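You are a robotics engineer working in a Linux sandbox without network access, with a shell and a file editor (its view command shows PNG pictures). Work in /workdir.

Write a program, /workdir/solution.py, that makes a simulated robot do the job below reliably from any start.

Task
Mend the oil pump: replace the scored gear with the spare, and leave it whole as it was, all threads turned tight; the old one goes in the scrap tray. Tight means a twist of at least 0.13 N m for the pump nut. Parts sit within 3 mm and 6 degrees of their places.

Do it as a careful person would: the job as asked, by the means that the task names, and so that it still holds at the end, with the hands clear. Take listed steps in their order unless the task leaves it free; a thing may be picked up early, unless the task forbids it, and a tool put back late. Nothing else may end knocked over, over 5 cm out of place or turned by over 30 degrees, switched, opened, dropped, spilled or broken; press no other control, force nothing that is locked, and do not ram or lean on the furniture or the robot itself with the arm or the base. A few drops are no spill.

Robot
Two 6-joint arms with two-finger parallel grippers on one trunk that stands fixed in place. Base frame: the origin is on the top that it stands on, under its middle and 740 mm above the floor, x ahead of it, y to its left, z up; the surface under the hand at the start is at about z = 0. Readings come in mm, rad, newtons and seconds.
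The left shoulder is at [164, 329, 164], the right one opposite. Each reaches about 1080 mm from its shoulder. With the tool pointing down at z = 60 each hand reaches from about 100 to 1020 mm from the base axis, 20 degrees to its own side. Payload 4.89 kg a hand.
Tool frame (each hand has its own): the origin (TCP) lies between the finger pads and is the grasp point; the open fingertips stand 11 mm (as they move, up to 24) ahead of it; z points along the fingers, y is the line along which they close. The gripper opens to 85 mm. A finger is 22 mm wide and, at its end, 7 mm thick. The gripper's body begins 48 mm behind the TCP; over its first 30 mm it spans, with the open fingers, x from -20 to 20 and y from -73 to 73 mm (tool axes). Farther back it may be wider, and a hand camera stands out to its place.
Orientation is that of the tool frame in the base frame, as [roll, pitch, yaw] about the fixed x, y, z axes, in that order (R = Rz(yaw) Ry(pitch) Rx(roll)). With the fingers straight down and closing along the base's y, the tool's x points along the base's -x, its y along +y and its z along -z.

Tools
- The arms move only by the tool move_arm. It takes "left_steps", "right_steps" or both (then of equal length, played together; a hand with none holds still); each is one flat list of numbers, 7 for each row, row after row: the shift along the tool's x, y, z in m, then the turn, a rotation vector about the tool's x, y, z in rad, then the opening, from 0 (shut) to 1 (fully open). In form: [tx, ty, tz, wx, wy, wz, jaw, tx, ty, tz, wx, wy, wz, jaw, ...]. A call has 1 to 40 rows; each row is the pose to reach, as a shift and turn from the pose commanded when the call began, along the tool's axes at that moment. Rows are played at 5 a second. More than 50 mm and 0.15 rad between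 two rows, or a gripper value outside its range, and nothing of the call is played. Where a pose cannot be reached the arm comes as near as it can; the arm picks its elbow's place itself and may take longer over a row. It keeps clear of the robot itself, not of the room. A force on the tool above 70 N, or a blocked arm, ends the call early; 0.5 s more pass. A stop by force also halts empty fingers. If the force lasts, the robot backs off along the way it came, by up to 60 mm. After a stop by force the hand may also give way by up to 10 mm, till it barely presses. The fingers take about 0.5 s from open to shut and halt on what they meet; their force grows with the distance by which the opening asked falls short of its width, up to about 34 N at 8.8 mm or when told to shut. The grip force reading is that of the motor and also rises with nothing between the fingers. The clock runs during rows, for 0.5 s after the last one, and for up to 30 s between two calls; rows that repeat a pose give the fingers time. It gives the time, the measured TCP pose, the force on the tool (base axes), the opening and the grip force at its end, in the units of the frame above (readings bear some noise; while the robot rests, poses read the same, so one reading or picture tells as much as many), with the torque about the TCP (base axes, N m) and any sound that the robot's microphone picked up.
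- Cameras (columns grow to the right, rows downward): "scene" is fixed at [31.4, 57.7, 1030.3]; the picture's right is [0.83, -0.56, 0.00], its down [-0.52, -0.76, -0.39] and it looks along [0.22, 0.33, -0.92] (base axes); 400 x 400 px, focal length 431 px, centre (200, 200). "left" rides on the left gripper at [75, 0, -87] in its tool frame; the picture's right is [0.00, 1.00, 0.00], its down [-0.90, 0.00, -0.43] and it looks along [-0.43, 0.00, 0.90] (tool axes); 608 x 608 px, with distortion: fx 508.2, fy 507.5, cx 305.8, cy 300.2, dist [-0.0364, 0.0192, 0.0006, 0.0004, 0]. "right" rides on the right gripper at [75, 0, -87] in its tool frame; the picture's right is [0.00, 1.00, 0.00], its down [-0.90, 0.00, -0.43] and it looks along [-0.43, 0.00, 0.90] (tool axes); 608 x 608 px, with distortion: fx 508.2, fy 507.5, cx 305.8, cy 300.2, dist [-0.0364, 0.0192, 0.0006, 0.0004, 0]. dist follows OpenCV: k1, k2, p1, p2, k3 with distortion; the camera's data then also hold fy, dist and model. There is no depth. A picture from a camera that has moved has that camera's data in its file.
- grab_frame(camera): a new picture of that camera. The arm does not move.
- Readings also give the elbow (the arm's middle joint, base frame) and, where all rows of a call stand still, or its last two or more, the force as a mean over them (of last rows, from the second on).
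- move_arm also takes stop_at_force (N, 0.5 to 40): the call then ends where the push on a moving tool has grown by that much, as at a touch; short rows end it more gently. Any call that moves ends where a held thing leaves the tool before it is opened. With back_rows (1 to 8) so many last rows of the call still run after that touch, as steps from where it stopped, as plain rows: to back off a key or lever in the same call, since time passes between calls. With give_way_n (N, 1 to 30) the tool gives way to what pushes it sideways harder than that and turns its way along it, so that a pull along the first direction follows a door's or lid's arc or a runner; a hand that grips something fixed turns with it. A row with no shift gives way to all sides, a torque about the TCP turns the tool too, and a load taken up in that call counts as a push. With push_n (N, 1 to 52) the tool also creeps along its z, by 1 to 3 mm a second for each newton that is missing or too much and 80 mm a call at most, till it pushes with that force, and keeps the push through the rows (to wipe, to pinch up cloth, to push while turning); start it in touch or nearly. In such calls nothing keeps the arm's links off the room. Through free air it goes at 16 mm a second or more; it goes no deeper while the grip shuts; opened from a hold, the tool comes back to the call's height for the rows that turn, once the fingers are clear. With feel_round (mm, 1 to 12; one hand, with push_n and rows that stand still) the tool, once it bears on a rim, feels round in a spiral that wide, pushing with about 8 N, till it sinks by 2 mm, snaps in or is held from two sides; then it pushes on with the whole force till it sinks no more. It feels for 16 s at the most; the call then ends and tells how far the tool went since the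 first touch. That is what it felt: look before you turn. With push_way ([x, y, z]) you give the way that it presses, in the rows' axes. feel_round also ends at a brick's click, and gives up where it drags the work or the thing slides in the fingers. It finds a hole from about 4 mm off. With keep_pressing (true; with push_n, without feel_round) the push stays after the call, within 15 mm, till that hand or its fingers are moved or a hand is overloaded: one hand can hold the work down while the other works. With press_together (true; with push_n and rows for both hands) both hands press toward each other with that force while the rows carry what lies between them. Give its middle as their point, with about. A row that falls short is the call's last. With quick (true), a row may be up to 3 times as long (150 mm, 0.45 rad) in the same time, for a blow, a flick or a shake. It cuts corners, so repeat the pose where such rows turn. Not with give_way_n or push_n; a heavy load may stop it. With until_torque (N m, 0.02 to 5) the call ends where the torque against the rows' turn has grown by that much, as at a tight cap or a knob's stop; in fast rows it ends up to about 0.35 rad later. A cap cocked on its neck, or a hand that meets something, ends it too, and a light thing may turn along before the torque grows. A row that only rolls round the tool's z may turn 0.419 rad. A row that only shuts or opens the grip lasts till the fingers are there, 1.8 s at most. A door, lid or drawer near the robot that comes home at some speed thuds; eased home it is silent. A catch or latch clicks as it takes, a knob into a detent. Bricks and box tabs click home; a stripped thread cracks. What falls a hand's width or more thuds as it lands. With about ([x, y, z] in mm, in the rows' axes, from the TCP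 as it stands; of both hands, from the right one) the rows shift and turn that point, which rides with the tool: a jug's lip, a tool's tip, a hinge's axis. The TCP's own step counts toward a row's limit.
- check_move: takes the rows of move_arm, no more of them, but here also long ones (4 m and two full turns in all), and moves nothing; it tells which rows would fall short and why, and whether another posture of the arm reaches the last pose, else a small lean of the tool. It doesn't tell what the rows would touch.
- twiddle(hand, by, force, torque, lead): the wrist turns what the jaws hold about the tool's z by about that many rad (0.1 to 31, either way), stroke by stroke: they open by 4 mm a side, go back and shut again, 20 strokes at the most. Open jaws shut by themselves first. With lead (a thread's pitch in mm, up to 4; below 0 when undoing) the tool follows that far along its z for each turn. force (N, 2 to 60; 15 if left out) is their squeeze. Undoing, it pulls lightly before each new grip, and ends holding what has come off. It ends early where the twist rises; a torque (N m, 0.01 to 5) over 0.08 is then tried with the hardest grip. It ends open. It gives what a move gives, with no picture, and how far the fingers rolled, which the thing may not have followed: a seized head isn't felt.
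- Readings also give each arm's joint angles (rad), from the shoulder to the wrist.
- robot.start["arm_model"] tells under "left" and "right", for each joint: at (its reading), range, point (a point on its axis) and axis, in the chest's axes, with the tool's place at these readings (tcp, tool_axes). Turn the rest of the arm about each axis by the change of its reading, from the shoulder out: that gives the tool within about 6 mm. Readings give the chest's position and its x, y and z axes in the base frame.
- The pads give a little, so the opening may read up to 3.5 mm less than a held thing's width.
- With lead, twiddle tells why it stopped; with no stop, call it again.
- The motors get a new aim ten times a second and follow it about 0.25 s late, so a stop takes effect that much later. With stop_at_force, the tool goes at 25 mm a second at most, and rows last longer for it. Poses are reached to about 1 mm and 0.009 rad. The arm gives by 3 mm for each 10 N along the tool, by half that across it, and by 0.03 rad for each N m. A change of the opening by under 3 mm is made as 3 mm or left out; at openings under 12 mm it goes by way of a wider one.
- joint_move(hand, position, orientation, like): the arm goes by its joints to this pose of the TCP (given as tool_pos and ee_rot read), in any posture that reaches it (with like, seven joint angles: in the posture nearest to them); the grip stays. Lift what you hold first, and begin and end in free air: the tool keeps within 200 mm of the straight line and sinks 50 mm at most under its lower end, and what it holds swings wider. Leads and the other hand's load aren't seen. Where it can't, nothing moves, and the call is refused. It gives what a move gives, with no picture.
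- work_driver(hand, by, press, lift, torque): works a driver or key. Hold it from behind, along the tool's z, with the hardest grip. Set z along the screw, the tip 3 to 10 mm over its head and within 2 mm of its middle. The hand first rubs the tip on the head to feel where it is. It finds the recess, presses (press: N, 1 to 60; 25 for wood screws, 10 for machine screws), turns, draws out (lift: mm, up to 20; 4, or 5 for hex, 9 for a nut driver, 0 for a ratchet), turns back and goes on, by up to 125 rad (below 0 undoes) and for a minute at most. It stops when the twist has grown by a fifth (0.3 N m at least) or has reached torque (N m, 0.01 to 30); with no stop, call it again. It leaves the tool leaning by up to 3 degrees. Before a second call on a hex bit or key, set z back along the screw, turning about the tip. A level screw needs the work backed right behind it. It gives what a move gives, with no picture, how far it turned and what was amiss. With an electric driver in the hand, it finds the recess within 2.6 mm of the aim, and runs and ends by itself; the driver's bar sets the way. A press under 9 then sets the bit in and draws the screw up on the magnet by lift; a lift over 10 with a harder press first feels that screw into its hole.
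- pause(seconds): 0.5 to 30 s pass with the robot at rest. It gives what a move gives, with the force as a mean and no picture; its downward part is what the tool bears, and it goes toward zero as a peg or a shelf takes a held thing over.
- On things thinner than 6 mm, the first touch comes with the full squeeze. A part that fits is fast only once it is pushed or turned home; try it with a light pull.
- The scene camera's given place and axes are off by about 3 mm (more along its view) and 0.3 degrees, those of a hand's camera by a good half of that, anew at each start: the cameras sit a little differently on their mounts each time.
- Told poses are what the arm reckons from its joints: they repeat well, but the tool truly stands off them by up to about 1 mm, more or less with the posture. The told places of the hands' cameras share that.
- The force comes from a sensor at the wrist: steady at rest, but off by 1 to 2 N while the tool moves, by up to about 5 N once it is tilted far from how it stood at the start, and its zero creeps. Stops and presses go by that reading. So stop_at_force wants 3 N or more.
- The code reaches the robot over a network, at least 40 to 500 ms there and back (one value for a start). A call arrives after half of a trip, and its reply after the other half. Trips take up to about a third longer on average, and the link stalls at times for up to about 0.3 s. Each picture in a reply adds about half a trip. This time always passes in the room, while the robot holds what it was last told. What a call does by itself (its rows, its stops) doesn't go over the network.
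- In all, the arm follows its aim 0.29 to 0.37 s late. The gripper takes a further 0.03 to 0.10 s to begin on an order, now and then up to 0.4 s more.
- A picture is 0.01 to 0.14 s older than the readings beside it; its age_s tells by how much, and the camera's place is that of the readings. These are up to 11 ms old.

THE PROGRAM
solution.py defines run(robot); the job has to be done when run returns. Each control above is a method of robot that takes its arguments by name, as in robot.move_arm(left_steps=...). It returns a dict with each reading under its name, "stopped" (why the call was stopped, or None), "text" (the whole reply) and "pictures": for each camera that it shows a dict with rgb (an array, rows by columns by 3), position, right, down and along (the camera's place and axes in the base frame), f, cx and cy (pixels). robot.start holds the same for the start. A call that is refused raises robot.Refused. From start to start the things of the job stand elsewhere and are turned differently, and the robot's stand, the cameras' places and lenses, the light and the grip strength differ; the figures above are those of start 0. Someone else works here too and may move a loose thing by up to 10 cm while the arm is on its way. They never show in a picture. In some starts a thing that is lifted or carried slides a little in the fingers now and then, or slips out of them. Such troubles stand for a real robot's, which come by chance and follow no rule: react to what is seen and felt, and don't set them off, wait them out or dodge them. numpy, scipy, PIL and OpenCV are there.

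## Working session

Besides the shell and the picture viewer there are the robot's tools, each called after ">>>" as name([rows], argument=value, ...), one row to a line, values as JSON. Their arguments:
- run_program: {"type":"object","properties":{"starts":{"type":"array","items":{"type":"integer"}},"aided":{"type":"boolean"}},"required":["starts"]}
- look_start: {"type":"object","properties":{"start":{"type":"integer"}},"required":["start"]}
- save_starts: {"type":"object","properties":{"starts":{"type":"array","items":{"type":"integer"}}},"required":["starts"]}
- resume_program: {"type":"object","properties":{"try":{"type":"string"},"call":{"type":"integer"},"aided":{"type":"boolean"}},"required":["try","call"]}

Start 0 reads:
clock: 0.0
left_tool_pos: [370.4, 569.5, 384.9]
left_ee_rot: [-3.142, 0.0, -3.138]
left_force: [-0.1, 0.0, -0.1]
left_wrist_torque: [0.0, -0.01, 0.0]
left_gripper_width: 85.2
left_grip_force: 0.1
left_joint angles: [-0.848, -0.405, 0.0, 1.791, 1.384, 1.571, -0.845]
left_elbow: [-46.0, 290.0, 555.2]
right_tool_pos: [382.3, 67.4, 381.9]
right_ee_rot: [3.14, 0.0, -3.142]
right_force: [0.4, -0.2, 0.3]
right_wrist_torque: [0.04, 0.05, 0.0]
right_gripper_width: 85.2
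right_grip_force: 0.1
right_joint angles: [0.754, 0.187, 0.0, 1.278, 1.464, 1.569, 0.754]
right_elbow: [113.0, -360.9, 582.1]
chest position: [-0.1, 0.1, 163.9]
chest axes: [[1.0, 0.0004, 0.0], [-0.0004, 1.0, 0.0], [0.0, 0.0, 1.0]]
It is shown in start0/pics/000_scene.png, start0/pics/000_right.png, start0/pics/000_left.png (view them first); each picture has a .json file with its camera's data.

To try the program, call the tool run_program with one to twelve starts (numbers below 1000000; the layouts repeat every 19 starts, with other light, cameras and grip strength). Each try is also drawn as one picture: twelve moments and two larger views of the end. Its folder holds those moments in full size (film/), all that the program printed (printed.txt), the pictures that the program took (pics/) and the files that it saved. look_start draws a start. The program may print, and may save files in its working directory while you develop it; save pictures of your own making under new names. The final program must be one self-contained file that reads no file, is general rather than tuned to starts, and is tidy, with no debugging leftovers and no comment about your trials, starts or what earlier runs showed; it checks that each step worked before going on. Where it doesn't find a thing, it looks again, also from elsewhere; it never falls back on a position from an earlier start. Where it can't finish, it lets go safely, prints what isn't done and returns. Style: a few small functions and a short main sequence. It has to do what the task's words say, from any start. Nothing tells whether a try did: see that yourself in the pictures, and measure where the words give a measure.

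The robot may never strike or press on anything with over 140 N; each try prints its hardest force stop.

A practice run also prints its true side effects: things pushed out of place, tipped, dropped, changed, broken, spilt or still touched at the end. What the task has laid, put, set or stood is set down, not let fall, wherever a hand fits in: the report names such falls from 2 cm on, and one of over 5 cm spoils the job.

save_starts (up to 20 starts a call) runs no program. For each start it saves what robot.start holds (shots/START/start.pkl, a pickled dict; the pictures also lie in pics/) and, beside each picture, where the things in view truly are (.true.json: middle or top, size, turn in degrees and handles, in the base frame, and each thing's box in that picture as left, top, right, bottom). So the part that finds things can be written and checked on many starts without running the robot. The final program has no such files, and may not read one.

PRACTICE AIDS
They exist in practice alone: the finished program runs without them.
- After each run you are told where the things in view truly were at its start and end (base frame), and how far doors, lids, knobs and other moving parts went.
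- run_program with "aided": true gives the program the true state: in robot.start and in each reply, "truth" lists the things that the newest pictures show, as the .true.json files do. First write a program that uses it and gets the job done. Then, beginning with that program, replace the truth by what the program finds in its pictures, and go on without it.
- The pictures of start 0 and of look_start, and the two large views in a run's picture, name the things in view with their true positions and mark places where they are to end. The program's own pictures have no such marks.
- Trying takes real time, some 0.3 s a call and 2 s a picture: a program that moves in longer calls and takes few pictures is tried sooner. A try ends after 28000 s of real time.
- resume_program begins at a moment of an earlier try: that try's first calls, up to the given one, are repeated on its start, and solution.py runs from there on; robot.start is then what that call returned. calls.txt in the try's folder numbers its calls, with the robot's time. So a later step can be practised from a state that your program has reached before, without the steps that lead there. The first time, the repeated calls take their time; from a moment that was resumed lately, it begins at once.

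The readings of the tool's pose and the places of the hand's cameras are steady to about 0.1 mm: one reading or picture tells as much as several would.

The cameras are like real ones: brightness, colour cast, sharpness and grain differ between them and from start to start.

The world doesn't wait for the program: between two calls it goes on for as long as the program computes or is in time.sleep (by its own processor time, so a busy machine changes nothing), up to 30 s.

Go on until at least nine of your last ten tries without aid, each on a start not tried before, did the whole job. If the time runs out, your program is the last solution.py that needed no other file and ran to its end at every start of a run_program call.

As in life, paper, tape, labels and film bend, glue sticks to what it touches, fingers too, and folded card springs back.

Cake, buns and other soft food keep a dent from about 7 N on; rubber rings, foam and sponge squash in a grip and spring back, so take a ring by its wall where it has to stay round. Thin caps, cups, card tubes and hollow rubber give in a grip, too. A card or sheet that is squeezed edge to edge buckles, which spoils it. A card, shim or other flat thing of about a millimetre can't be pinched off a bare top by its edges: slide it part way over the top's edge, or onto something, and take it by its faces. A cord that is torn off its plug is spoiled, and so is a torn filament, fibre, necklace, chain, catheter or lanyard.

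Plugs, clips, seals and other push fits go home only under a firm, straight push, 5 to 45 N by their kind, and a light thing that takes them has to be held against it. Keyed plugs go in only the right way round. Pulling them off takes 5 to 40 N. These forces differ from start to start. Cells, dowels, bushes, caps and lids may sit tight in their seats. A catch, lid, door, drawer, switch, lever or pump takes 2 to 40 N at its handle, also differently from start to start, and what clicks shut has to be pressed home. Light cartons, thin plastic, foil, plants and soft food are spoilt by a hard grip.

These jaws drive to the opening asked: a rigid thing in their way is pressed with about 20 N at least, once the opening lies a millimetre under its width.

```bash
cd /workdir; ls -laR . | head -50; for f in start0/pics/*.json; do echo $f; cat $f; echo; done; nproc; free -g; python3 -V
```

```text
.:
total 16
drwxr-xr-x  4 agent agent 4096 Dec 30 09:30 .
drwxr-xr-x 22 root  root  4096 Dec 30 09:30 ..
drwxr-xr-x  2 agent agent 4096 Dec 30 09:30 pics
drwxr-xr-x  3 agent agent 4096 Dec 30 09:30 start0

./pics:
total 8
drwxr-xr-x 2 agent agent 4096 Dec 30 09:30 .
drwxr-xr-x 4 agent agent 4096 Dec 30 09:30 ..

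./start0:
total 12
drwxr-xr-x 3 agent agent 4096 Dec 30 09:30 .
drwxr-xr-x 4 agent agent 4096 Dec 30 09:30 ..
drwxr-xr-x 2 agent agent 4096 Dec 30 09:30 pics

./start0/pics:
total 1132
drwxr-xr-x 2 agent agent   4096 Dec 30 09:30 .
drwxr-xr-x 3 agent agent   4096 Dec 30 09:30 ..
-rw-r--r-- 1 agent agent    270 Jan  1  1970 000_left.json
-rw-r--r-- 1 agent agent 513632 Jan  1  1970 000_left.png
-rw-r--r-- 1 agent agent    269 Jan  1  1970 000_right.json
-rw-r--r-- 1 agent agent 404300 Jan  1  1970 000_right.png
-rw-r--r-- 1 agent agent    193 Jan  1  1970 000_scene.json
-rw-r--r-- 1 agent agent 214910 Jan  1  1970 000_scene.png
start0/pics/000_left.json
{"position": [295.7, 569.3, 471.5], "right": [-0.0049, 1.0, -0.0022], "down": [0.9026, 0.0054, 0.4306], "along": [0.4306, 0.0002, -0.9026], "f": 508.2, "cx": 305.8, "cy": 300.2, "fy": 507.5, "dist": [-0.0364, 0.0192, 0.0006, 0.0004, 0], "model": "radial", "age_s": 0.12}
start0/pics/000_right.json
{"position": [307.5, 68.0, 469.5], "right": [-0.0015, 1.0, 0.0003], "down": [0.9026, 0.0012, 0.4306], "along": [0.4306, 0.0008, -0.9026], "f": 508.2, "cx": 305.8, "cy": 300.2, "fy": 507.5, "dist": [-0.0364, 0.0192, 0.0006, 0.0004, 0], "model": "radial", "age_s": 0.129}
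start0/pics/000_scene.json
{"position": [31.4, 57.7, 1030.3], "right": [0.826, -0.5637, 0.0], "down": [-0.5178, -0.7589, -0.3949], "along": [0.2226, 0.3262, -0.9187], "f": 430.8, "cx": 200.0, "cy": 200.0, "age_s": 0.117}
2
               total        used        free      shared  buff/cache   available
Mem:               3           0           3           0           0           3
Swap:              0           0           0
Python 3.13.15
```

View /workdir/start0/pics/000_scene.png

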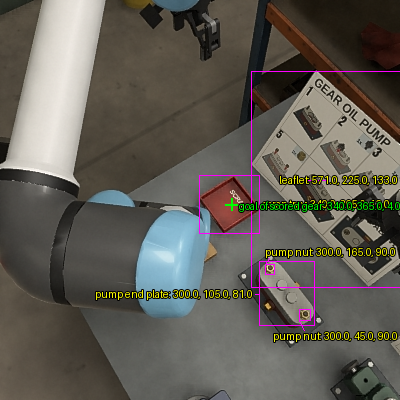

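View /workdir/start0/pics/000_right.png

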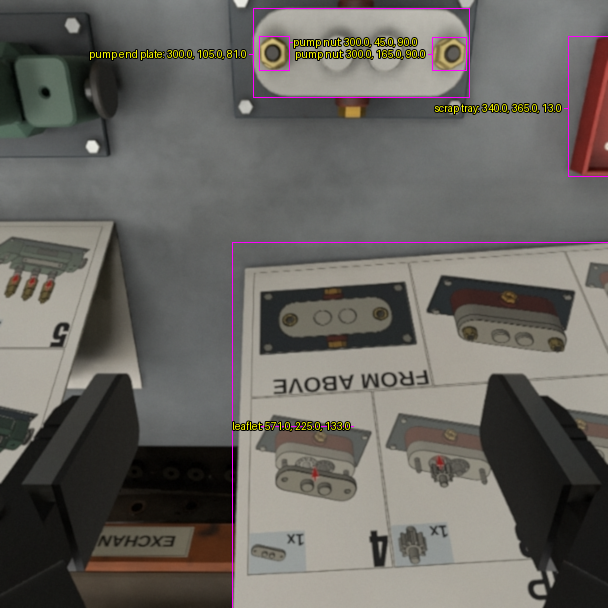

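View /workdir/start0/pics/000_left.png

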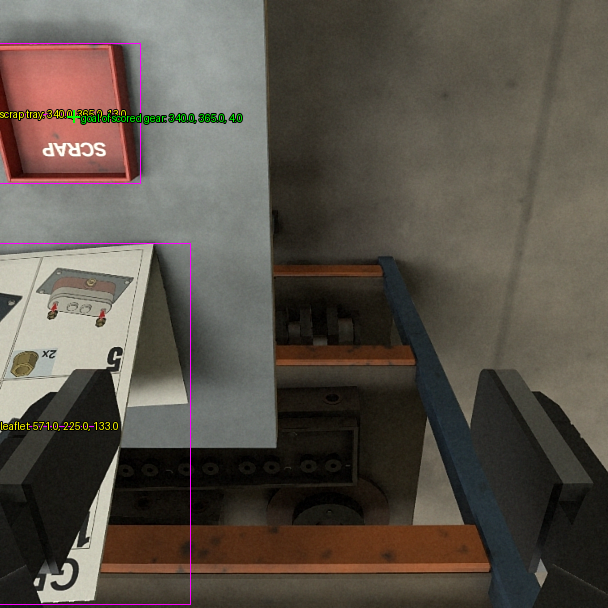

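>>> save_starts(starts=[0,1,2,3,4,5,6,7,8,9,10,11,12,13,14,15,16,17,18])

```text
shots/0: start.pkl, pics/000_scene.true.json, pics/000_right.true.json, pics/000_left.true.json
shots/1: start.pkl, pics/000_scene.true.json, pics/000_right.true.json, pics/000_left.true.json
shots/2: start.pkl, pics/000_scene.true.json, pics/000_right.true.json, pics/000_left.true.json
shots/3: start.pkl, pics/000_scene.true.json, pics/000_right.true.json, pics/000_left.true.json
shots/4: start.pkl, pics/000_scene.true.json, pics/000_right.true.json, pics/000_left.true.json
shots/5: start.pkl, pics/000_scene.true.json, pics/000_right.true.json, pics/000_left.true.json
shots/6: start.pkl, pics/000_scene.true.json, pics/000_right.true.json, pics/000_left.true.json
shots/7: start.pkl, pics/000_scene.true.json, pics/000_right.true.json, pics/000_left.true.json
shots/8: start.pkl, pics/000_scene.true.json, pics/000_right.true.json, pics/000_left.true.json
shots/9: start.pkl, pics/000_scene.true.json, pics/000_right.true.json, pics/000_left.true.json
shots/10: start.pkl, pics/000_scene.true.json, pics/000_right.true.json, pics/000_left.true.json
shots/11: start.pkl, pics/000_scene.true.json, pics/000_right.true.json, pics/000_left.true.json
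shots/12: start.pkl, pics/000_scene.true.json, pics/000_right.true.json, pics/000_left.true.json
shots/13: start.pkl, pics/000_scene.true.json, pics/000_right.true.json, pics/000_left.true.json
shots/14: start.pkl, pics/000_scene.true.json, pics/000_right.true.json, pics/000_left.true.json
shots/15: start.pkl, pics/000_scene.true.json, pics/000_right.true.json, pics/000_left.true.json
shots/16: start.pkl, pics/000_scene.true.json, pics/000_right.true.json, pics/000_left.true.json
shots/17: start.pkl, pics/000_scene.true.json, pics/000_right.true.json, pics/000_left.true.json
shots/18: start.pkl, pics/000_scene.true.json, pics/000_right.true.json, pics/000_left.true.json
```

>>> look_start(start=1)

```text
clock: 0.0
left_tool_pos: [523.5, 502.8, 302.9]
left_ee_rot: [3.141, 0.0, -3.141]
left_force: [0.0, 0.1, 0.2]
left_wrist_torque: [-0.02, 0.0, 0.0]
left_gripper_width: 85.2
left_grip_force: 0.1
left_joint angles: [-0.466, -0.091, 0.0, 1.77, 1.679, 1.571, -0.466]
left_elbow: [28.9, 397.1, 586.9]
right_tool_pos: [559.5, -46.1, 328.9]
right_ee_rot: [3.141, 0.0, 3.142]
right_force: [0.0, -0.3, -0.3]
right_wrist_torque: [0.03, 0.0, 0.0]
right_gripper_width: 85.2
right_grip_force: 0.0
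right_joint angles: [0.426, 0.279, 0.0, 1.295, 1.574, 1.571, 0.426]
right_elbow: [164.0, -365.0, 572.1]
chest position: [0.1, 0.2, 164.3]
chest axes: [[1.0, 0.0, 0.0], [0.0, 1.0, 0.0], [0.0, 0.0, 1.0]]
pictures: runs/002_start1/pics/000_scene.png, runs/002_start1/pics/000_right.png, runs/002_start1/pics/000_left.png
```

```bash
cd /workdir; for i in 0 1; do for c in scene right left; do echo $i $c; cat shots/$i/pics/000_$c.true.json; echo; done; done; python3 -c "
import pickle
d=pickle.load(open('shots/0/start.pkl','rb'))
for k,v in d.items():
    if k=='pictures':
        for c,p in v.items(): print(c,{a:(b if a!='rgb' else b.shape) for a,b in p.items()})
    else: print(k,repr(v))
"
```

```text
0 scene
{"time_s": 0.0, "things": [{"name": "pump end plate", "centre": [300.0, 105.0, 81.0], "size": [150.0, 56.0, 22.0], "yaw": -90.0, "tilt": 0, "foot_top_z": [71.0, 92.0], "box": [259, 261, 314, 325]}, {"name": "pump nut", "centre": [300.0, 165.0, 90.0], "size": [21.0, 21.0, 15.0], "yaw": -90.0, "tilt": 0, "foot_top_z": [83.0, 98.0], "box": [265, 264, 274, 274]}, {"name": "pump nut", "centre": [300.0, 45.0, 90.0], "size": [21.0, 21.0, 15.0], "yaw": -90.0, "tilt": 0, "foot_top_z": [83.0, 98.0], "box": [299, 309, 310, 320]}, {"name": "scrap tray", "top": [340.0, 365.0, 4.0], "size": [100.0, 100.0], "yaw": -90.0}, {"name": "leaflet", "centre": [571.0, 225.0, 133.0], "size": [420.0, 193.0, 265.0], "yaw": -86.0, "tilt": 0, "foot_top_z": [0.0, 265.0], "box": [251, 71, 400, 287]}, {"name": "scrap tray", "centre": [340.0, 365.0, 13.0], "size": [110.0, 110.0, 26.0], "yaw": -90.0, "tilt": 0, "foot_top_z": [0.0, 26.0], "box": [199, 175, 259, 233]}]}
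0 right
{"time_s": 0.0, "things": [{"name": "pump end plate", "centre": [300.0, 105.0, 81.0], "size": [150.0, 56.0, 22.0], "yaw": -90.0, "tilt": 0, "foot_top_z": [71.0, 92.0], "box": [253, 8, 469, 97]}, {"name": "pump nut", "centre": [300.0, 165.0, 90.0], "size": [21.0, 21.0, 15.0], "yaw": -90.0, "tilt": 0, "foot_top_z": [83.0, 98.0], "box": [432, 37, 466, 70]}, {"name": "pump nut", "centre": [300.0, 45.0, 90.0], "size": [21.0, 21.0, 15.0], "yaw": -90.0, "tilt": 0, "foot_top_z": [83.0, 98.0], "box": [259, 36, 289, 70]}, {"name": "scrap tray", "top": [340.0, 365.0, 4.0], "size": [100.0, 100.0], "yaw": -90.0}, {"name": "leaflet", "centre": [571.0, 225.0, 133.0], "size": [420.0, 193.0, 265.0], "yaw": -86.0, "tilt": 0, "foot_top_z": [0.0, 265.0], "box": [232, 242, 616, 610]}, {"name": "scrap tray", "centre": [340.0, 365.0, 13.0], "size": [110.0, 110.0, 26.0], "yaw": -90.0, "tilt": 0, "foot_top_z": [0.0, 26.0], "box": [568, 36, 616, 176]}]}
0 left
{"time_s": 0.0, "things": [{"name": "pump end plate", "centre": [300.0, 105.0, 81.0], "size": [150.0, 56.0, 22.0], "yaw": -90.0, "tilt": 0, "foot_top_z": [71.0, 92.0]}, {"name": "pump nut", "centre": [300.0, 165.0, 90.0], "size": [21.0, 21.0, 15.0], "yaw": -90.0, "tilt": 0, "foot_top_z": [83.0, 98.0]}, {"name": "pump nut", "centre": [300.0, 45.0, 90.0], "size": [21.0, 21.0, 15.0], "yaw": -90.0, "tilt": 0, "foot_top_z": [83.0, 98.0]}, {"name": "scrap tray", "top": [340.0, 365.0, 4.0], "size": [100.0, 100.0], "yaw": -90.0}, {"name": "leaflet", "centre": [571.0, 225.0, 133.0], "size": [420.0, 193.0, 265.0], "yaw": -86.0, "tilt": 0, "foot_top_z": [0.0, 265.0], "box": [-4, 243, 190, 604]}, {"name": "scrap tray", "centre": [340.0, 365.0, 13.0], "size": [110.0, 110.0, 26.0], "yaw": -90.0, "tilt": 0, "foot_top_z": [0.0, 26.0], "box": [-4, 43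, 140, 183]}]}
1 scene
{"time_s": 0.0, "things": [{"name": "spare", "centre": [245.0, 124.0, 29.0], "size": [39.0, 38.0, 58.0], "yaw": 112.0, "tilt": 0, "foot_top_z": [0.0, 58.0], "box": [187, 260, 199, 272]}, {"name": "pump end plate", "centre": [350.0, 55.0, 81.0], "size": [150.0, 56.0, 22.0], "yaw": -90.0, "tilt": 0, "foot_top_z": [71.0, 92.0], "box": [193, 223, 238, 242]}, {"name": "scrap tray", "top": [390.0, 315.0, 4.0], "size": [100.0, 100.0], "yaw": -90.0}, {"name": "leaflet", "centre": [603.0, 126.0, 133.0], "size": [420.0, 193.0, 265.0], "yaw": -85.0, "tilt": 0, "foot_top_z": [0.0, 265.0], "box": [128, 117, 263, 197]}, {"name": "scrap tray", "centre": [390.0, 315.0, 13.0], "size": [110.0, 110.0, 26.0], "yaw": -90.0, "tilt": 0, "foot_top_z": [0.0, 26.0], "box": [124, 206, 159, 239]}, {"name": "leaflet", "centre": [589.0, -375.0, 133.0], "size": [420.0, 193.0, 265.0], "yaw": -90.0, "tilt": 0, "foot_top_z": [0.0, 265.0], "box": [273, 128, 400, 207]}, {"name": "starter motor", "centre": [949.0, -111.0, 182.0], "size": [215.0, 132.0, 85.0], "yaw": -100.0, "tilt": 1, "foot_top_z": [139.0, 226.0], "box": [235, 53, 265, 83]}, {"name": "outlet holder", "centre": [255.0, -190.0, 40.0], "size": [34.0, 34.0, 80.0], "yaw": -90.0, "tilt": 0, "foot_top_z": [0.0, 80.0], "box": [280, 261, 295, 273]}]}
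1 right
{"time_s": 0.0, "things": [{"name": "spare", "centre": [245.0, 124.0, 29.0], "size": [39.0, 38.0, 58.0], "yaw": 112.0, "tilt": 0, "foot_top_z": [0.0, 58.0]}, {"name": "pump end plate", "centre": [350.0, 55.0, 81.0], "size": [150.0, 56.0, 22.0], "yaw": -90.0, "tilt": 0, "foot_top_z": [71.0, 92.0]}, {"name": "scrap tray", "top": [390.0, 315.0, 4.0], "size": [100.0, 100.0], "yaw": -90.0}, {"name": "leaflet", "centre": [603.0, 126.0, 133.0], "size": [420.0, 193.0, 265.0], "yaw": -85.0, "tilt": 0, "foot_top_z": [0.0, 265.0], "box": [226, 85, 615, 555]}, {"name": "scrap tray", "centre": [390.0, 315.0, 13.0], "size": [110.0, 110.0, 26.0], "yaw": -90.0, "tilt": 0, "foot_top_z": [0.0, 26.0]}, {"name": "leaflet", "centre": [589.0, -375.0, 133.0], "size": [420.0, 193.0, 265.0], "yaw": -90.0, "tilt": 0, "foot_top_z": [0.0, 265.0], "box": [-4, 73, 173, 463]}, {"name": "starter motor", "centre": [949.0, -111.0, 182.0], "size": [215.0, 132.0, 85.0], "yaw": -100.0, "tilt": 1, "foot_top_z": [139.0, 226.0], "box": [159, 592, 196, 610]}, {"name": "outlet holder", "centre": [255.0, -190.0, 40.0], "size": [34.0, 34.0, 80.0], "yaw": -90.0, "tilt": 0, "foot_top_z": [0.0, 80.0]}]}
1 left
{"time_s": 0.0, "things": [{"name": "spare", "centre": [245.0, 124.0, 29.0], "size": [39.0, 38.0, 58.0], "yaw": 112.0, "tilt": 0, "foot_top_z": [0.0, 58.0]}, {"name": "pump end plate", "centre": [350.0, 55.0, 81.0], "size": [150.0, 56.0, 22.0], "yaw": -90.0, "tilt": 0, "foot_top_z": [71.0, 92.0]}, {"name": "scrap tray", "top": [390.0, 315.0, 4.0], "size": [100.0, 100.0], "yaw": -90.0}, {"name": "leaflet", "centre": [603.0, 126.0, 133.0], "size": [420.0, 193.0, 265.0], "yaw": -85.0, "tilt": 0, "foot_top_z": [0.0, 265.0], "box": [-4, 124, 126, 363]}, {"name": "scrap tray", "centre": [390.0, 315.0, 13.0],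 "size": [110.0, 110.0, 26.0], "yaw": -90.0, "tilt": 0, "foot_top_z": [0.0, 26.0], "box": [-3, -8, 112, 60]}, {"name": "leaflet", "centre": [589.0, -375.0, 133.0], "size": [420.0, 193.0, 265.0], "yaw": -90.0, "tilt": 0, "foot_top_z": [0.0, 265.0]}, {"name": "starter motor", "centre": [949.0, -111.0, 182.0], "size": [215.0, 132.0, 85.0], "yaw": -100.0, "tilt": 1, "foot_top_z": [139.0, 226.0]}, {"name": "outlet holder", "centre": [255.0, -190.0, 40.0], "size": [34.0, 34.0, 80.0], "yaw": -90.0, "tilt": 0, "foot_top_z": [0.0, 80.0]}]}
stopped None
text 'clock: 0.0\nleft_tool_pos: [370.4, 569.5, 384.9]\nleft_ee_rot: [-3.142, 0.0, -3.138]\nleft_force: [-0.1, 0.0, -0.1]\nleft_wrist_torque: [0.0, -0.01, 0.0]\nleft_gripper_width: 85.2\nleft_grip_force: 0.1\nleft_joint angles: [-0.848, -0.405, 0.0, 1.791, 1.384, 1.571, -0.845]\nleft_elbow: [-46.0, 290.0, 555.2]\nright_tool_pos: [382.3, 67.4, 381.9]\nright_ee_rot: [3.14, 0.0, -3.142]\nright_force: [0.4, -0.2, 0.3]\nright_wrist_torque: [0.04, 0.05, 0.0]\nright_gripper_width: 85.2\nright_grip_force: 0.1\nright_joint angles: [0.754, 0.187, 0.0, 1.278, 1.464, 1.569, 0.754]\nright_elbow: [113.0, -360.9, 582.1]\nchest position: [-0.1, 0.1, 163.9]\nchest axes: [[1.0, 0.0004, 0.0], [-0.0004, 1.0, 0.0], [0.0, 0.0, 1.0]]'
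clock 0.0
left_tool_pos [370.4, 569.5, 384.9]
left_ee_rot [-3.142, 0.0, -3.138]
left_force [-0.1, 0.0, -0.1]
left_wrist_torque [0.0, -0.01, 0.0]
left_gripper_width 85.2
left_grip_force 0.1
left_joint angles [-0.848, -0.405, 0.0, 1.791, 1.384, 1.571, -0.845]
left_elbow [-46.0, 290.0, 555.2]
right_tool_pos [382.3, 67.4, 381.9]
right_ee_rot [3.14, 0.0, -3.142]
right_force [0.4, -0.2, 0.3]
right_wrist_torque [0.04, 0.05, 0.0]
right_gripper_width 85.2
right_grip_force 0.1
right_joint angles [0.754, 0.187, 0.0, 1.278, 1.464, 1.569, 0.754]
right_elbow [113.0, -360.9, 582.1]
chest position [-0.1, 0.1, 163.9]
chest axes [[1.0, 0.0004, 0.0], [-0.0004, 1.0, 0.0], [0.0, 0.0, 1.0]]
scene {'position': array([  31.4,   57.7, 1030.3]), 'right': array([ 0.826 , -0.5637,  0.    ]), 'down': array([-0.5178, -0.7589, -0.3949]), 'along': array([ 0.2226,  0.3262, -0.9187]), 'f': 430.8, 'cx': 200.0, 'cy': 200.0, 'age_s': 0.117, 'rgb': (400, 400, 3)}
right {'position': array([307.5,  68. , 469.5]), 'right': array([-1.5e-03,  1.0e+00,  3.0e-04]), 'down': array([0.9026, 0.0012, 0.4306]), 'along': array([ 4.306e-01,  8.000e-04, -9.026e-01]), 'f': 508.2, 'cx': 305.8, 'cy': 300.2, 'fy': 507.5, 'dist': array([-0.0364,  0.0192,  0.0006,  0.0004,  0.    ]), 'model': 'radial', 'age_s': 0.129, 'rgb': (608, 608, 3)}
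left {'position': array([295.7, 569.3, 471.5]), 'right': array([-0.0049,  1.    , -0.0022]), 'down': array([0.9026, 0.0054, 0.4306]), 'along': array([ 4.306e-01,  2.000e-04, -9.026e-01]), 'f': 508.2, 'cx': 305.8, 'cy': 300.2, 'fy': 507.5, 'dist': array([-0.0364,  0.0192,  0.0006,  0.0004,  0.    ]), 'model': 'radial', 'age_s': 0.12, 'rgb': (608, 608, 3)}
arm_model {'left': {'at': [-0.84823, -0.40579, 0.00017, 1.79071, 1.38474, 1.57045, -0.84474], 'range': [[-2.96706, 2.96706], [-1.65806, 1.95477], [0.0, 0.0], [0.03491, 2.86234], [-1.15192, 4.76475], [-2.96706, 2.96706], [-3.05433, 3.05433]], 'point': [[60.0, 420.0, 0.0], [163.5, 328.7, 0.0], [163.5, 328.7, 0.0], [-45.7, 289.5, 390.5], [209.1, 578.5, 462.9], [304.4, 494.5, 462.9], [370.5, 569.5, 362.9]], 'axis': [[0.0, 0.0, -1.0], [-0.7501, 0.6613, 0.0], [0.0, 0.0, 0.0], [-0.7501, 0.6613, 0.0], [0.7501, -0.6613, 0.0], [0.6613, 0.7501, -0.0002], [-0.0001, 0.0004, 1.0]], 'slides': [False, False, False, False, False, False, False], 'tcp': [370.5, 569.4, 220.9], 'tool_axes': [[-1.0, -0.0034, -0.0001], [-0.0034, 1.0, -0.0004], [0.0001, -0.0004, -1.0]]}, 'right': {'at': [0.75433, 0.18588, 0.0, 1.27741, 1.46451, 1.56957, 0.75433], 'range': [[-2.96706, 2.96706], [-1.65806, 1.95477], [0.0, 0.0], [0.03491, 2.86234], [-1.15192, 4.76475], [-2.96706, 2.96706], [-3.05433, 3.05433]], 'point': [[60.0, -420.0, 0.0], [-34.5, -319.4, 0.0], [-34.5, -319.4, 0.0], [112.5, -361.1, 417.7], [396.5, -94.2, 459.8], [309.5, -1.6, 459.8], [382.4, 67.0, 359.9]], 'axis': [[0.0, 0.0, 1.0], [-0.6848, 0.7287, 0.0], [0.0, 0.0, 0.0], [-0.6848, 0.7287, 0.0], [0.6848, -0.7287, 0.0], [-0.7287, -0.6848, -0.0012], [0.0, 0.0018, -1.0]], 'slides': [False, False, False, False, False, False, False], 'tcp': [382.4, 67.3, 217.8], 'tool_axes': [[-1.0, 0.0001, 0.0], [0.0001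, 1.0, 0.0018], [0.0, 0.0018, -1.0]]}}
```

```bash
cd /workdir; python3 -c "
from PIL import Image, ImageDraw
W=Image.new('RGB',(2000,1600))
for i in range(19):
    im=Image.open(f'shots/{i}/pics/000_scene.png').convert('RGB'); ImageDraw.Draw(im).text((5,5),str(i),fill='yellow')
    W.paste(im,((i%5)*400,(i//5)*400))
W.save('pics/all_scene.png')
"
```

```text
(no output)
```

View /workdir/pics/all_scene.png

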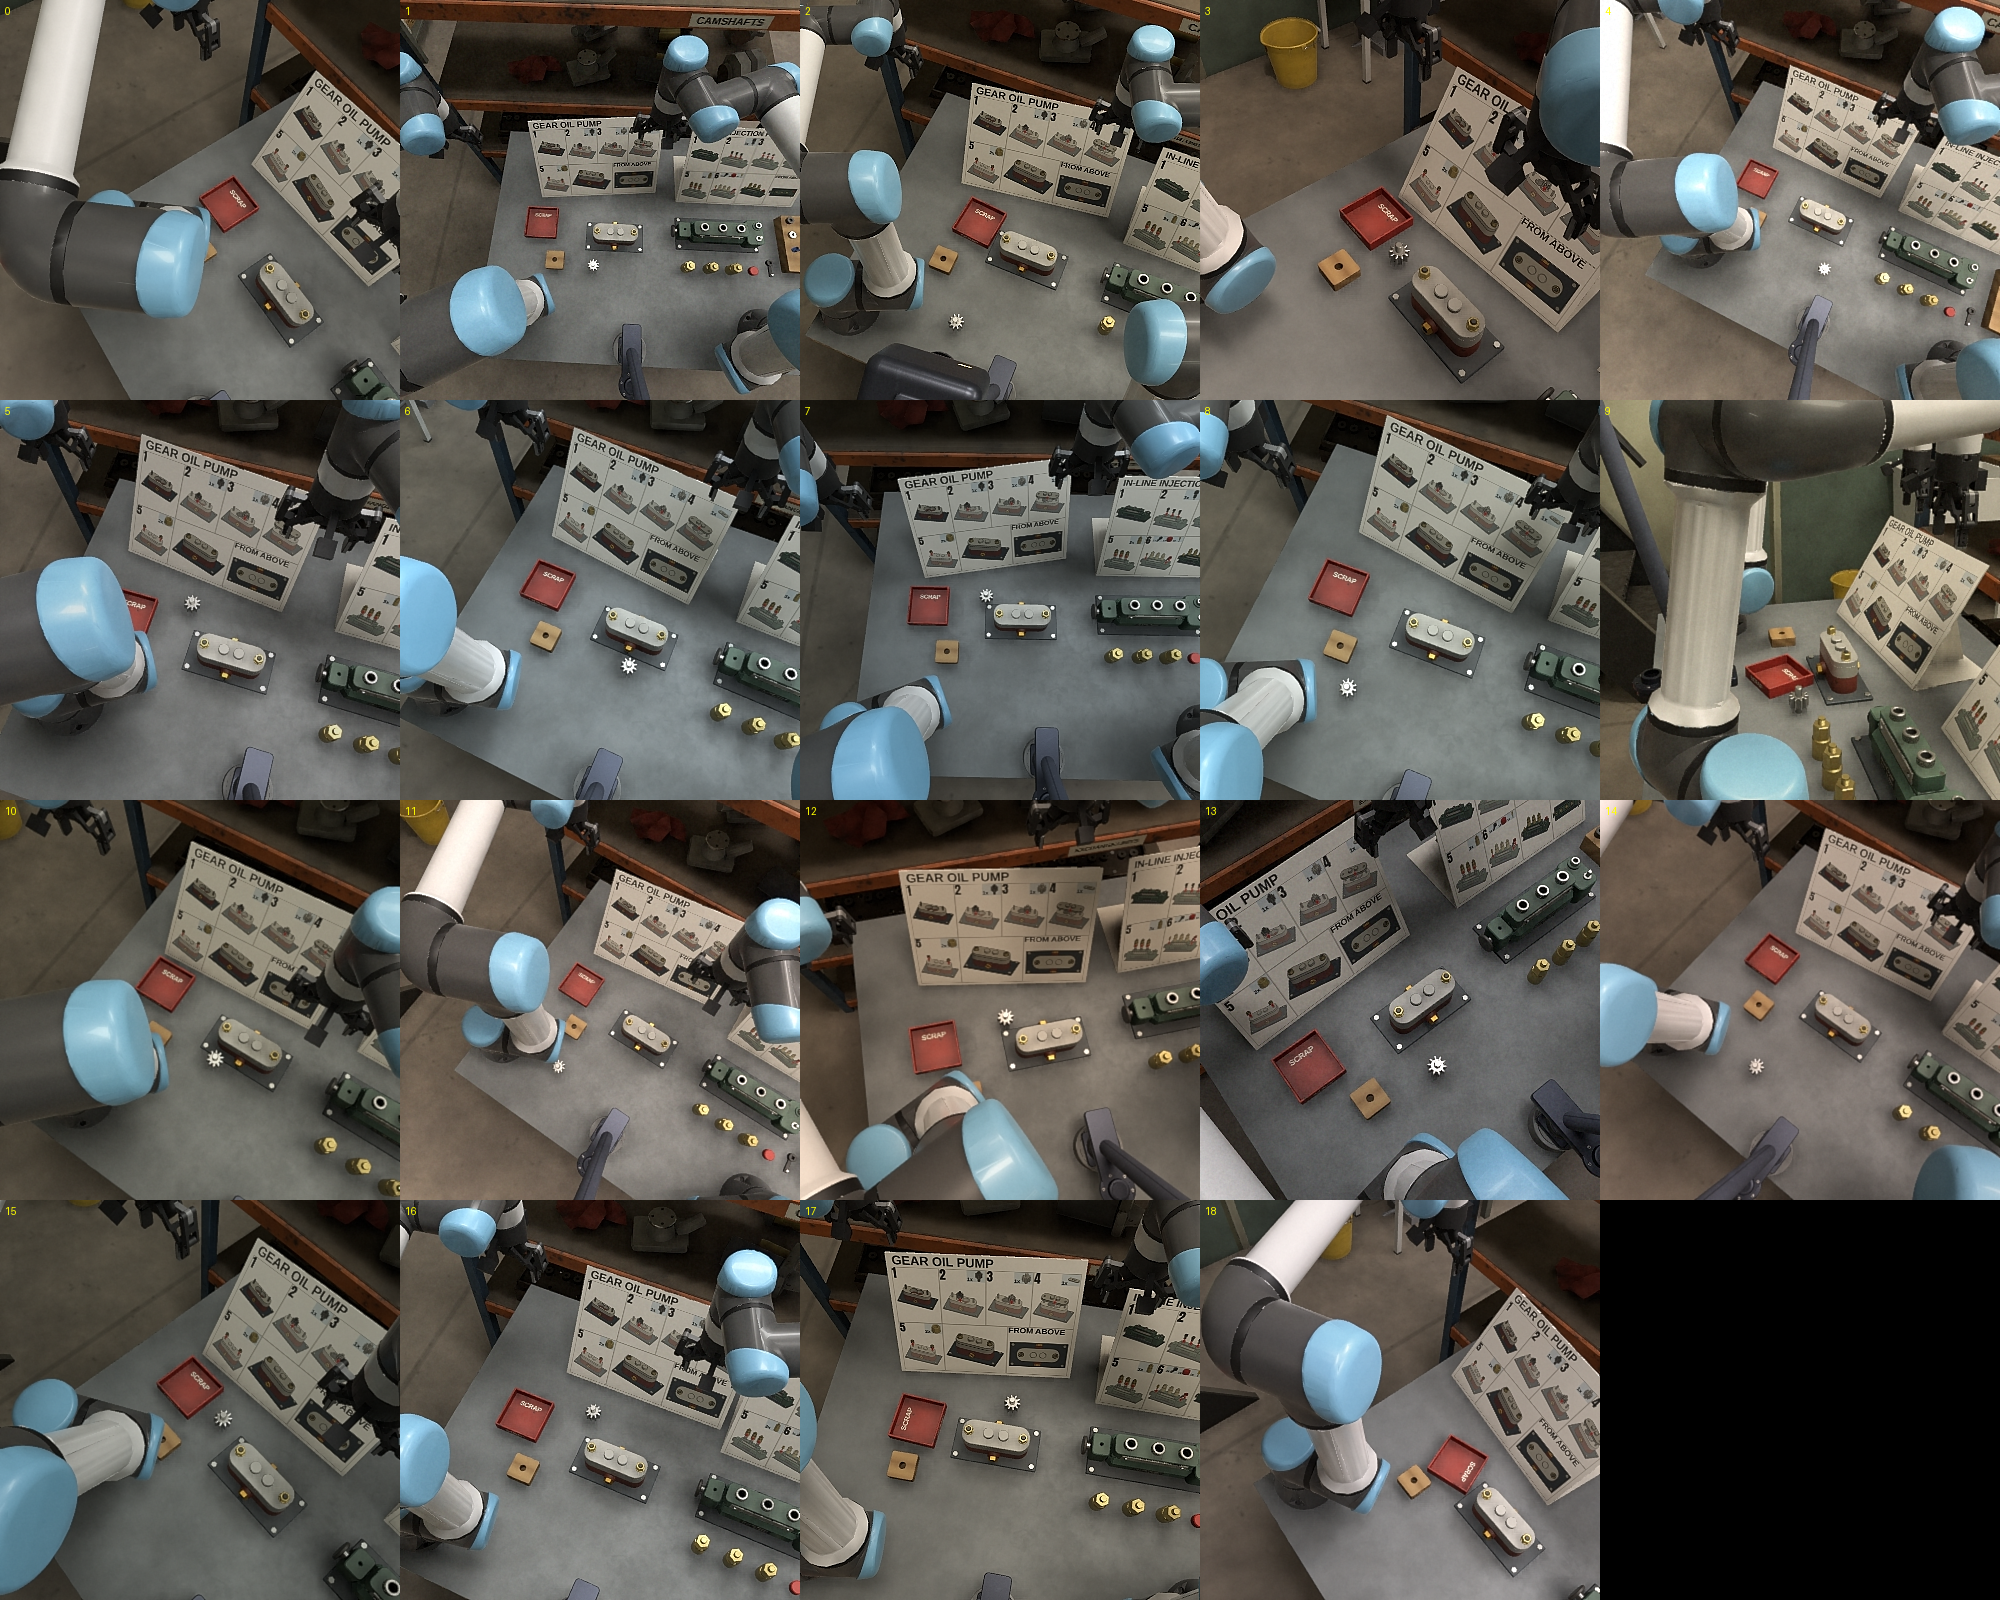

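```bash
cd /workdir; python3 -c "
import json,pickle
for i in range(19):
    d=pickle.load(open(f'shots/{i}/start.pkl','rb'))
    print(i,'L',d['left_tool_pos'],d['left_ee_rot'],'R',d['right_tool_pos'],d['right_ee_rot'],'chest',d['chest position'],'cam',d['pictures']['scene']['position'],d['pictures']['scene']['f'], d['pictures']['right']['f'],d['pictures']['right']['rgb'].shape)
    for t in json.load(open(f'shots/{i}/pics/000_scene.true.json'))['things']:
        if 'centre' in t: print('     ',t['name'],t['centre'],t['size'],t['yaw'],t['tilt'],t['foot_top_z'])
"
```

```text
0 L [370.4, 569.5, 384.9] [-3.142, 0.0, -3.138] R [382.3, 67.4, 381.9] [3.14, 0.0, -3.142] chest [-0.1, 0.1, 163.9] cam [  31.4   57.7 1030.3] 430.8 508.2 (608, 608, 3)
      pump end plate [300.0, 105.0, 81.0] [150.0, 56.0, 22.0] -90.0 0 [71.0, 92.0]
      pump nut [300.0, 165.0, 90.0] [21.0, 21.0, 15.0] -90.0 0 [83.0, 98.0]
      pump nut [300.0, 45.0, 90.0] [21.0, 21.0, 15.0] -90.0 0 [83.0, 98.0]
      leaflet [571.0, 225.0, 133.0] [420.0, 193.0, 265.0] -86.0 0 [0.0, 265.0]
      scrap tray [340.0, 365.0, 13.0] [110.0, 110.0, 26.0] -90.0 0 [0.0, 26.0]
1 L [523.5, 502.8, 302.9] [3.141, 0.0, -3.141] R [559.5, -46.1, 328.9] [3.141, 0.0, 3.142] chest [0.1, 0.2, 164.3] cam [ 108.6   89.6 1037. ] 295.9 508.2 (608, 608, 3)
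      spare [245.0, 124.0, 29.0] [39.0, 38.0, 58.0] 112.0 0 [0.0, 58.0]
      pump end plate [350.0, 55.0, 81.0] [150.0, 56.0, 22.0] -90.0 0 [71.0, 92.0]
      leaflet [603.0, 126.0, 133.0] [420.0, 193.0, 265.0] -85.0 0 [0.0, 265.0]
      scrap tray [390.0, 315.0, 13.0] [110.0, 110.0, 26.0] -90.0 0 [0.0, 26.0]
      leaflet [589.0, -375.0, 133.0] [420.0, 193.0, 265.0] -90.0 0 [0.0, 265.0]
      starter motor [949.0, -111.0, 182.0] [215.0, 132.0, 85.0] -100.0 1 [139.0, 226.0]
      outlet holder [255.0, -190.0, 40.0] [34.0, 34.0, 80.0] -90.0 0 [0.0, 80.0]
2 L [581.1, 507.3, 309.4] [3.141, 0.002, -3.142] R [557.8, -61.9, 368.6] [-3.141, 0.0, -3.141] chest [0.2, 0.1, 164.0] cam [-163.   -78.3 1370. ] 549.5 508.2 (608, 608, 3)
      spare [120.0, 152.0, 29.0] [39.0, 38.0, 58.0] 74.0 0 [0.0, 58.0]
      pump end plate [350.0, 55.0, 81.0] [150.0, 56.0, 22.0] -90.0 0 [71.0, 92.0]
      pump nut [350.0, 115.0, 90.0] [21.0, 21.0, 15.0] -90.0 0 [83.0, 98.0]
      pump nut [350.0, -5.0, 90.0] [21.0, 21.0, 15.0] -90.0 0 [83.0, 98.0]
      leaflet [616.0, 116.0, 133.0] [420.0, 193.0, 265.0] -82.0 0 [0.0, 265.0]
      leaflet [589.0, -375.0, 133.0] [420.0, 193.0, 265.0] -90.0 0 [0.0, 265.0]Traceback (most recent call last):
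  File "<string>", line 7, in <module>
    if 'centre' in t: print('     ',t['name'],t['centre'],t['size'],t['yaw'],t['tilt'],t['foot_top_z'])
                                                          ~^^^^^^^^
KeyError: 'size'
```

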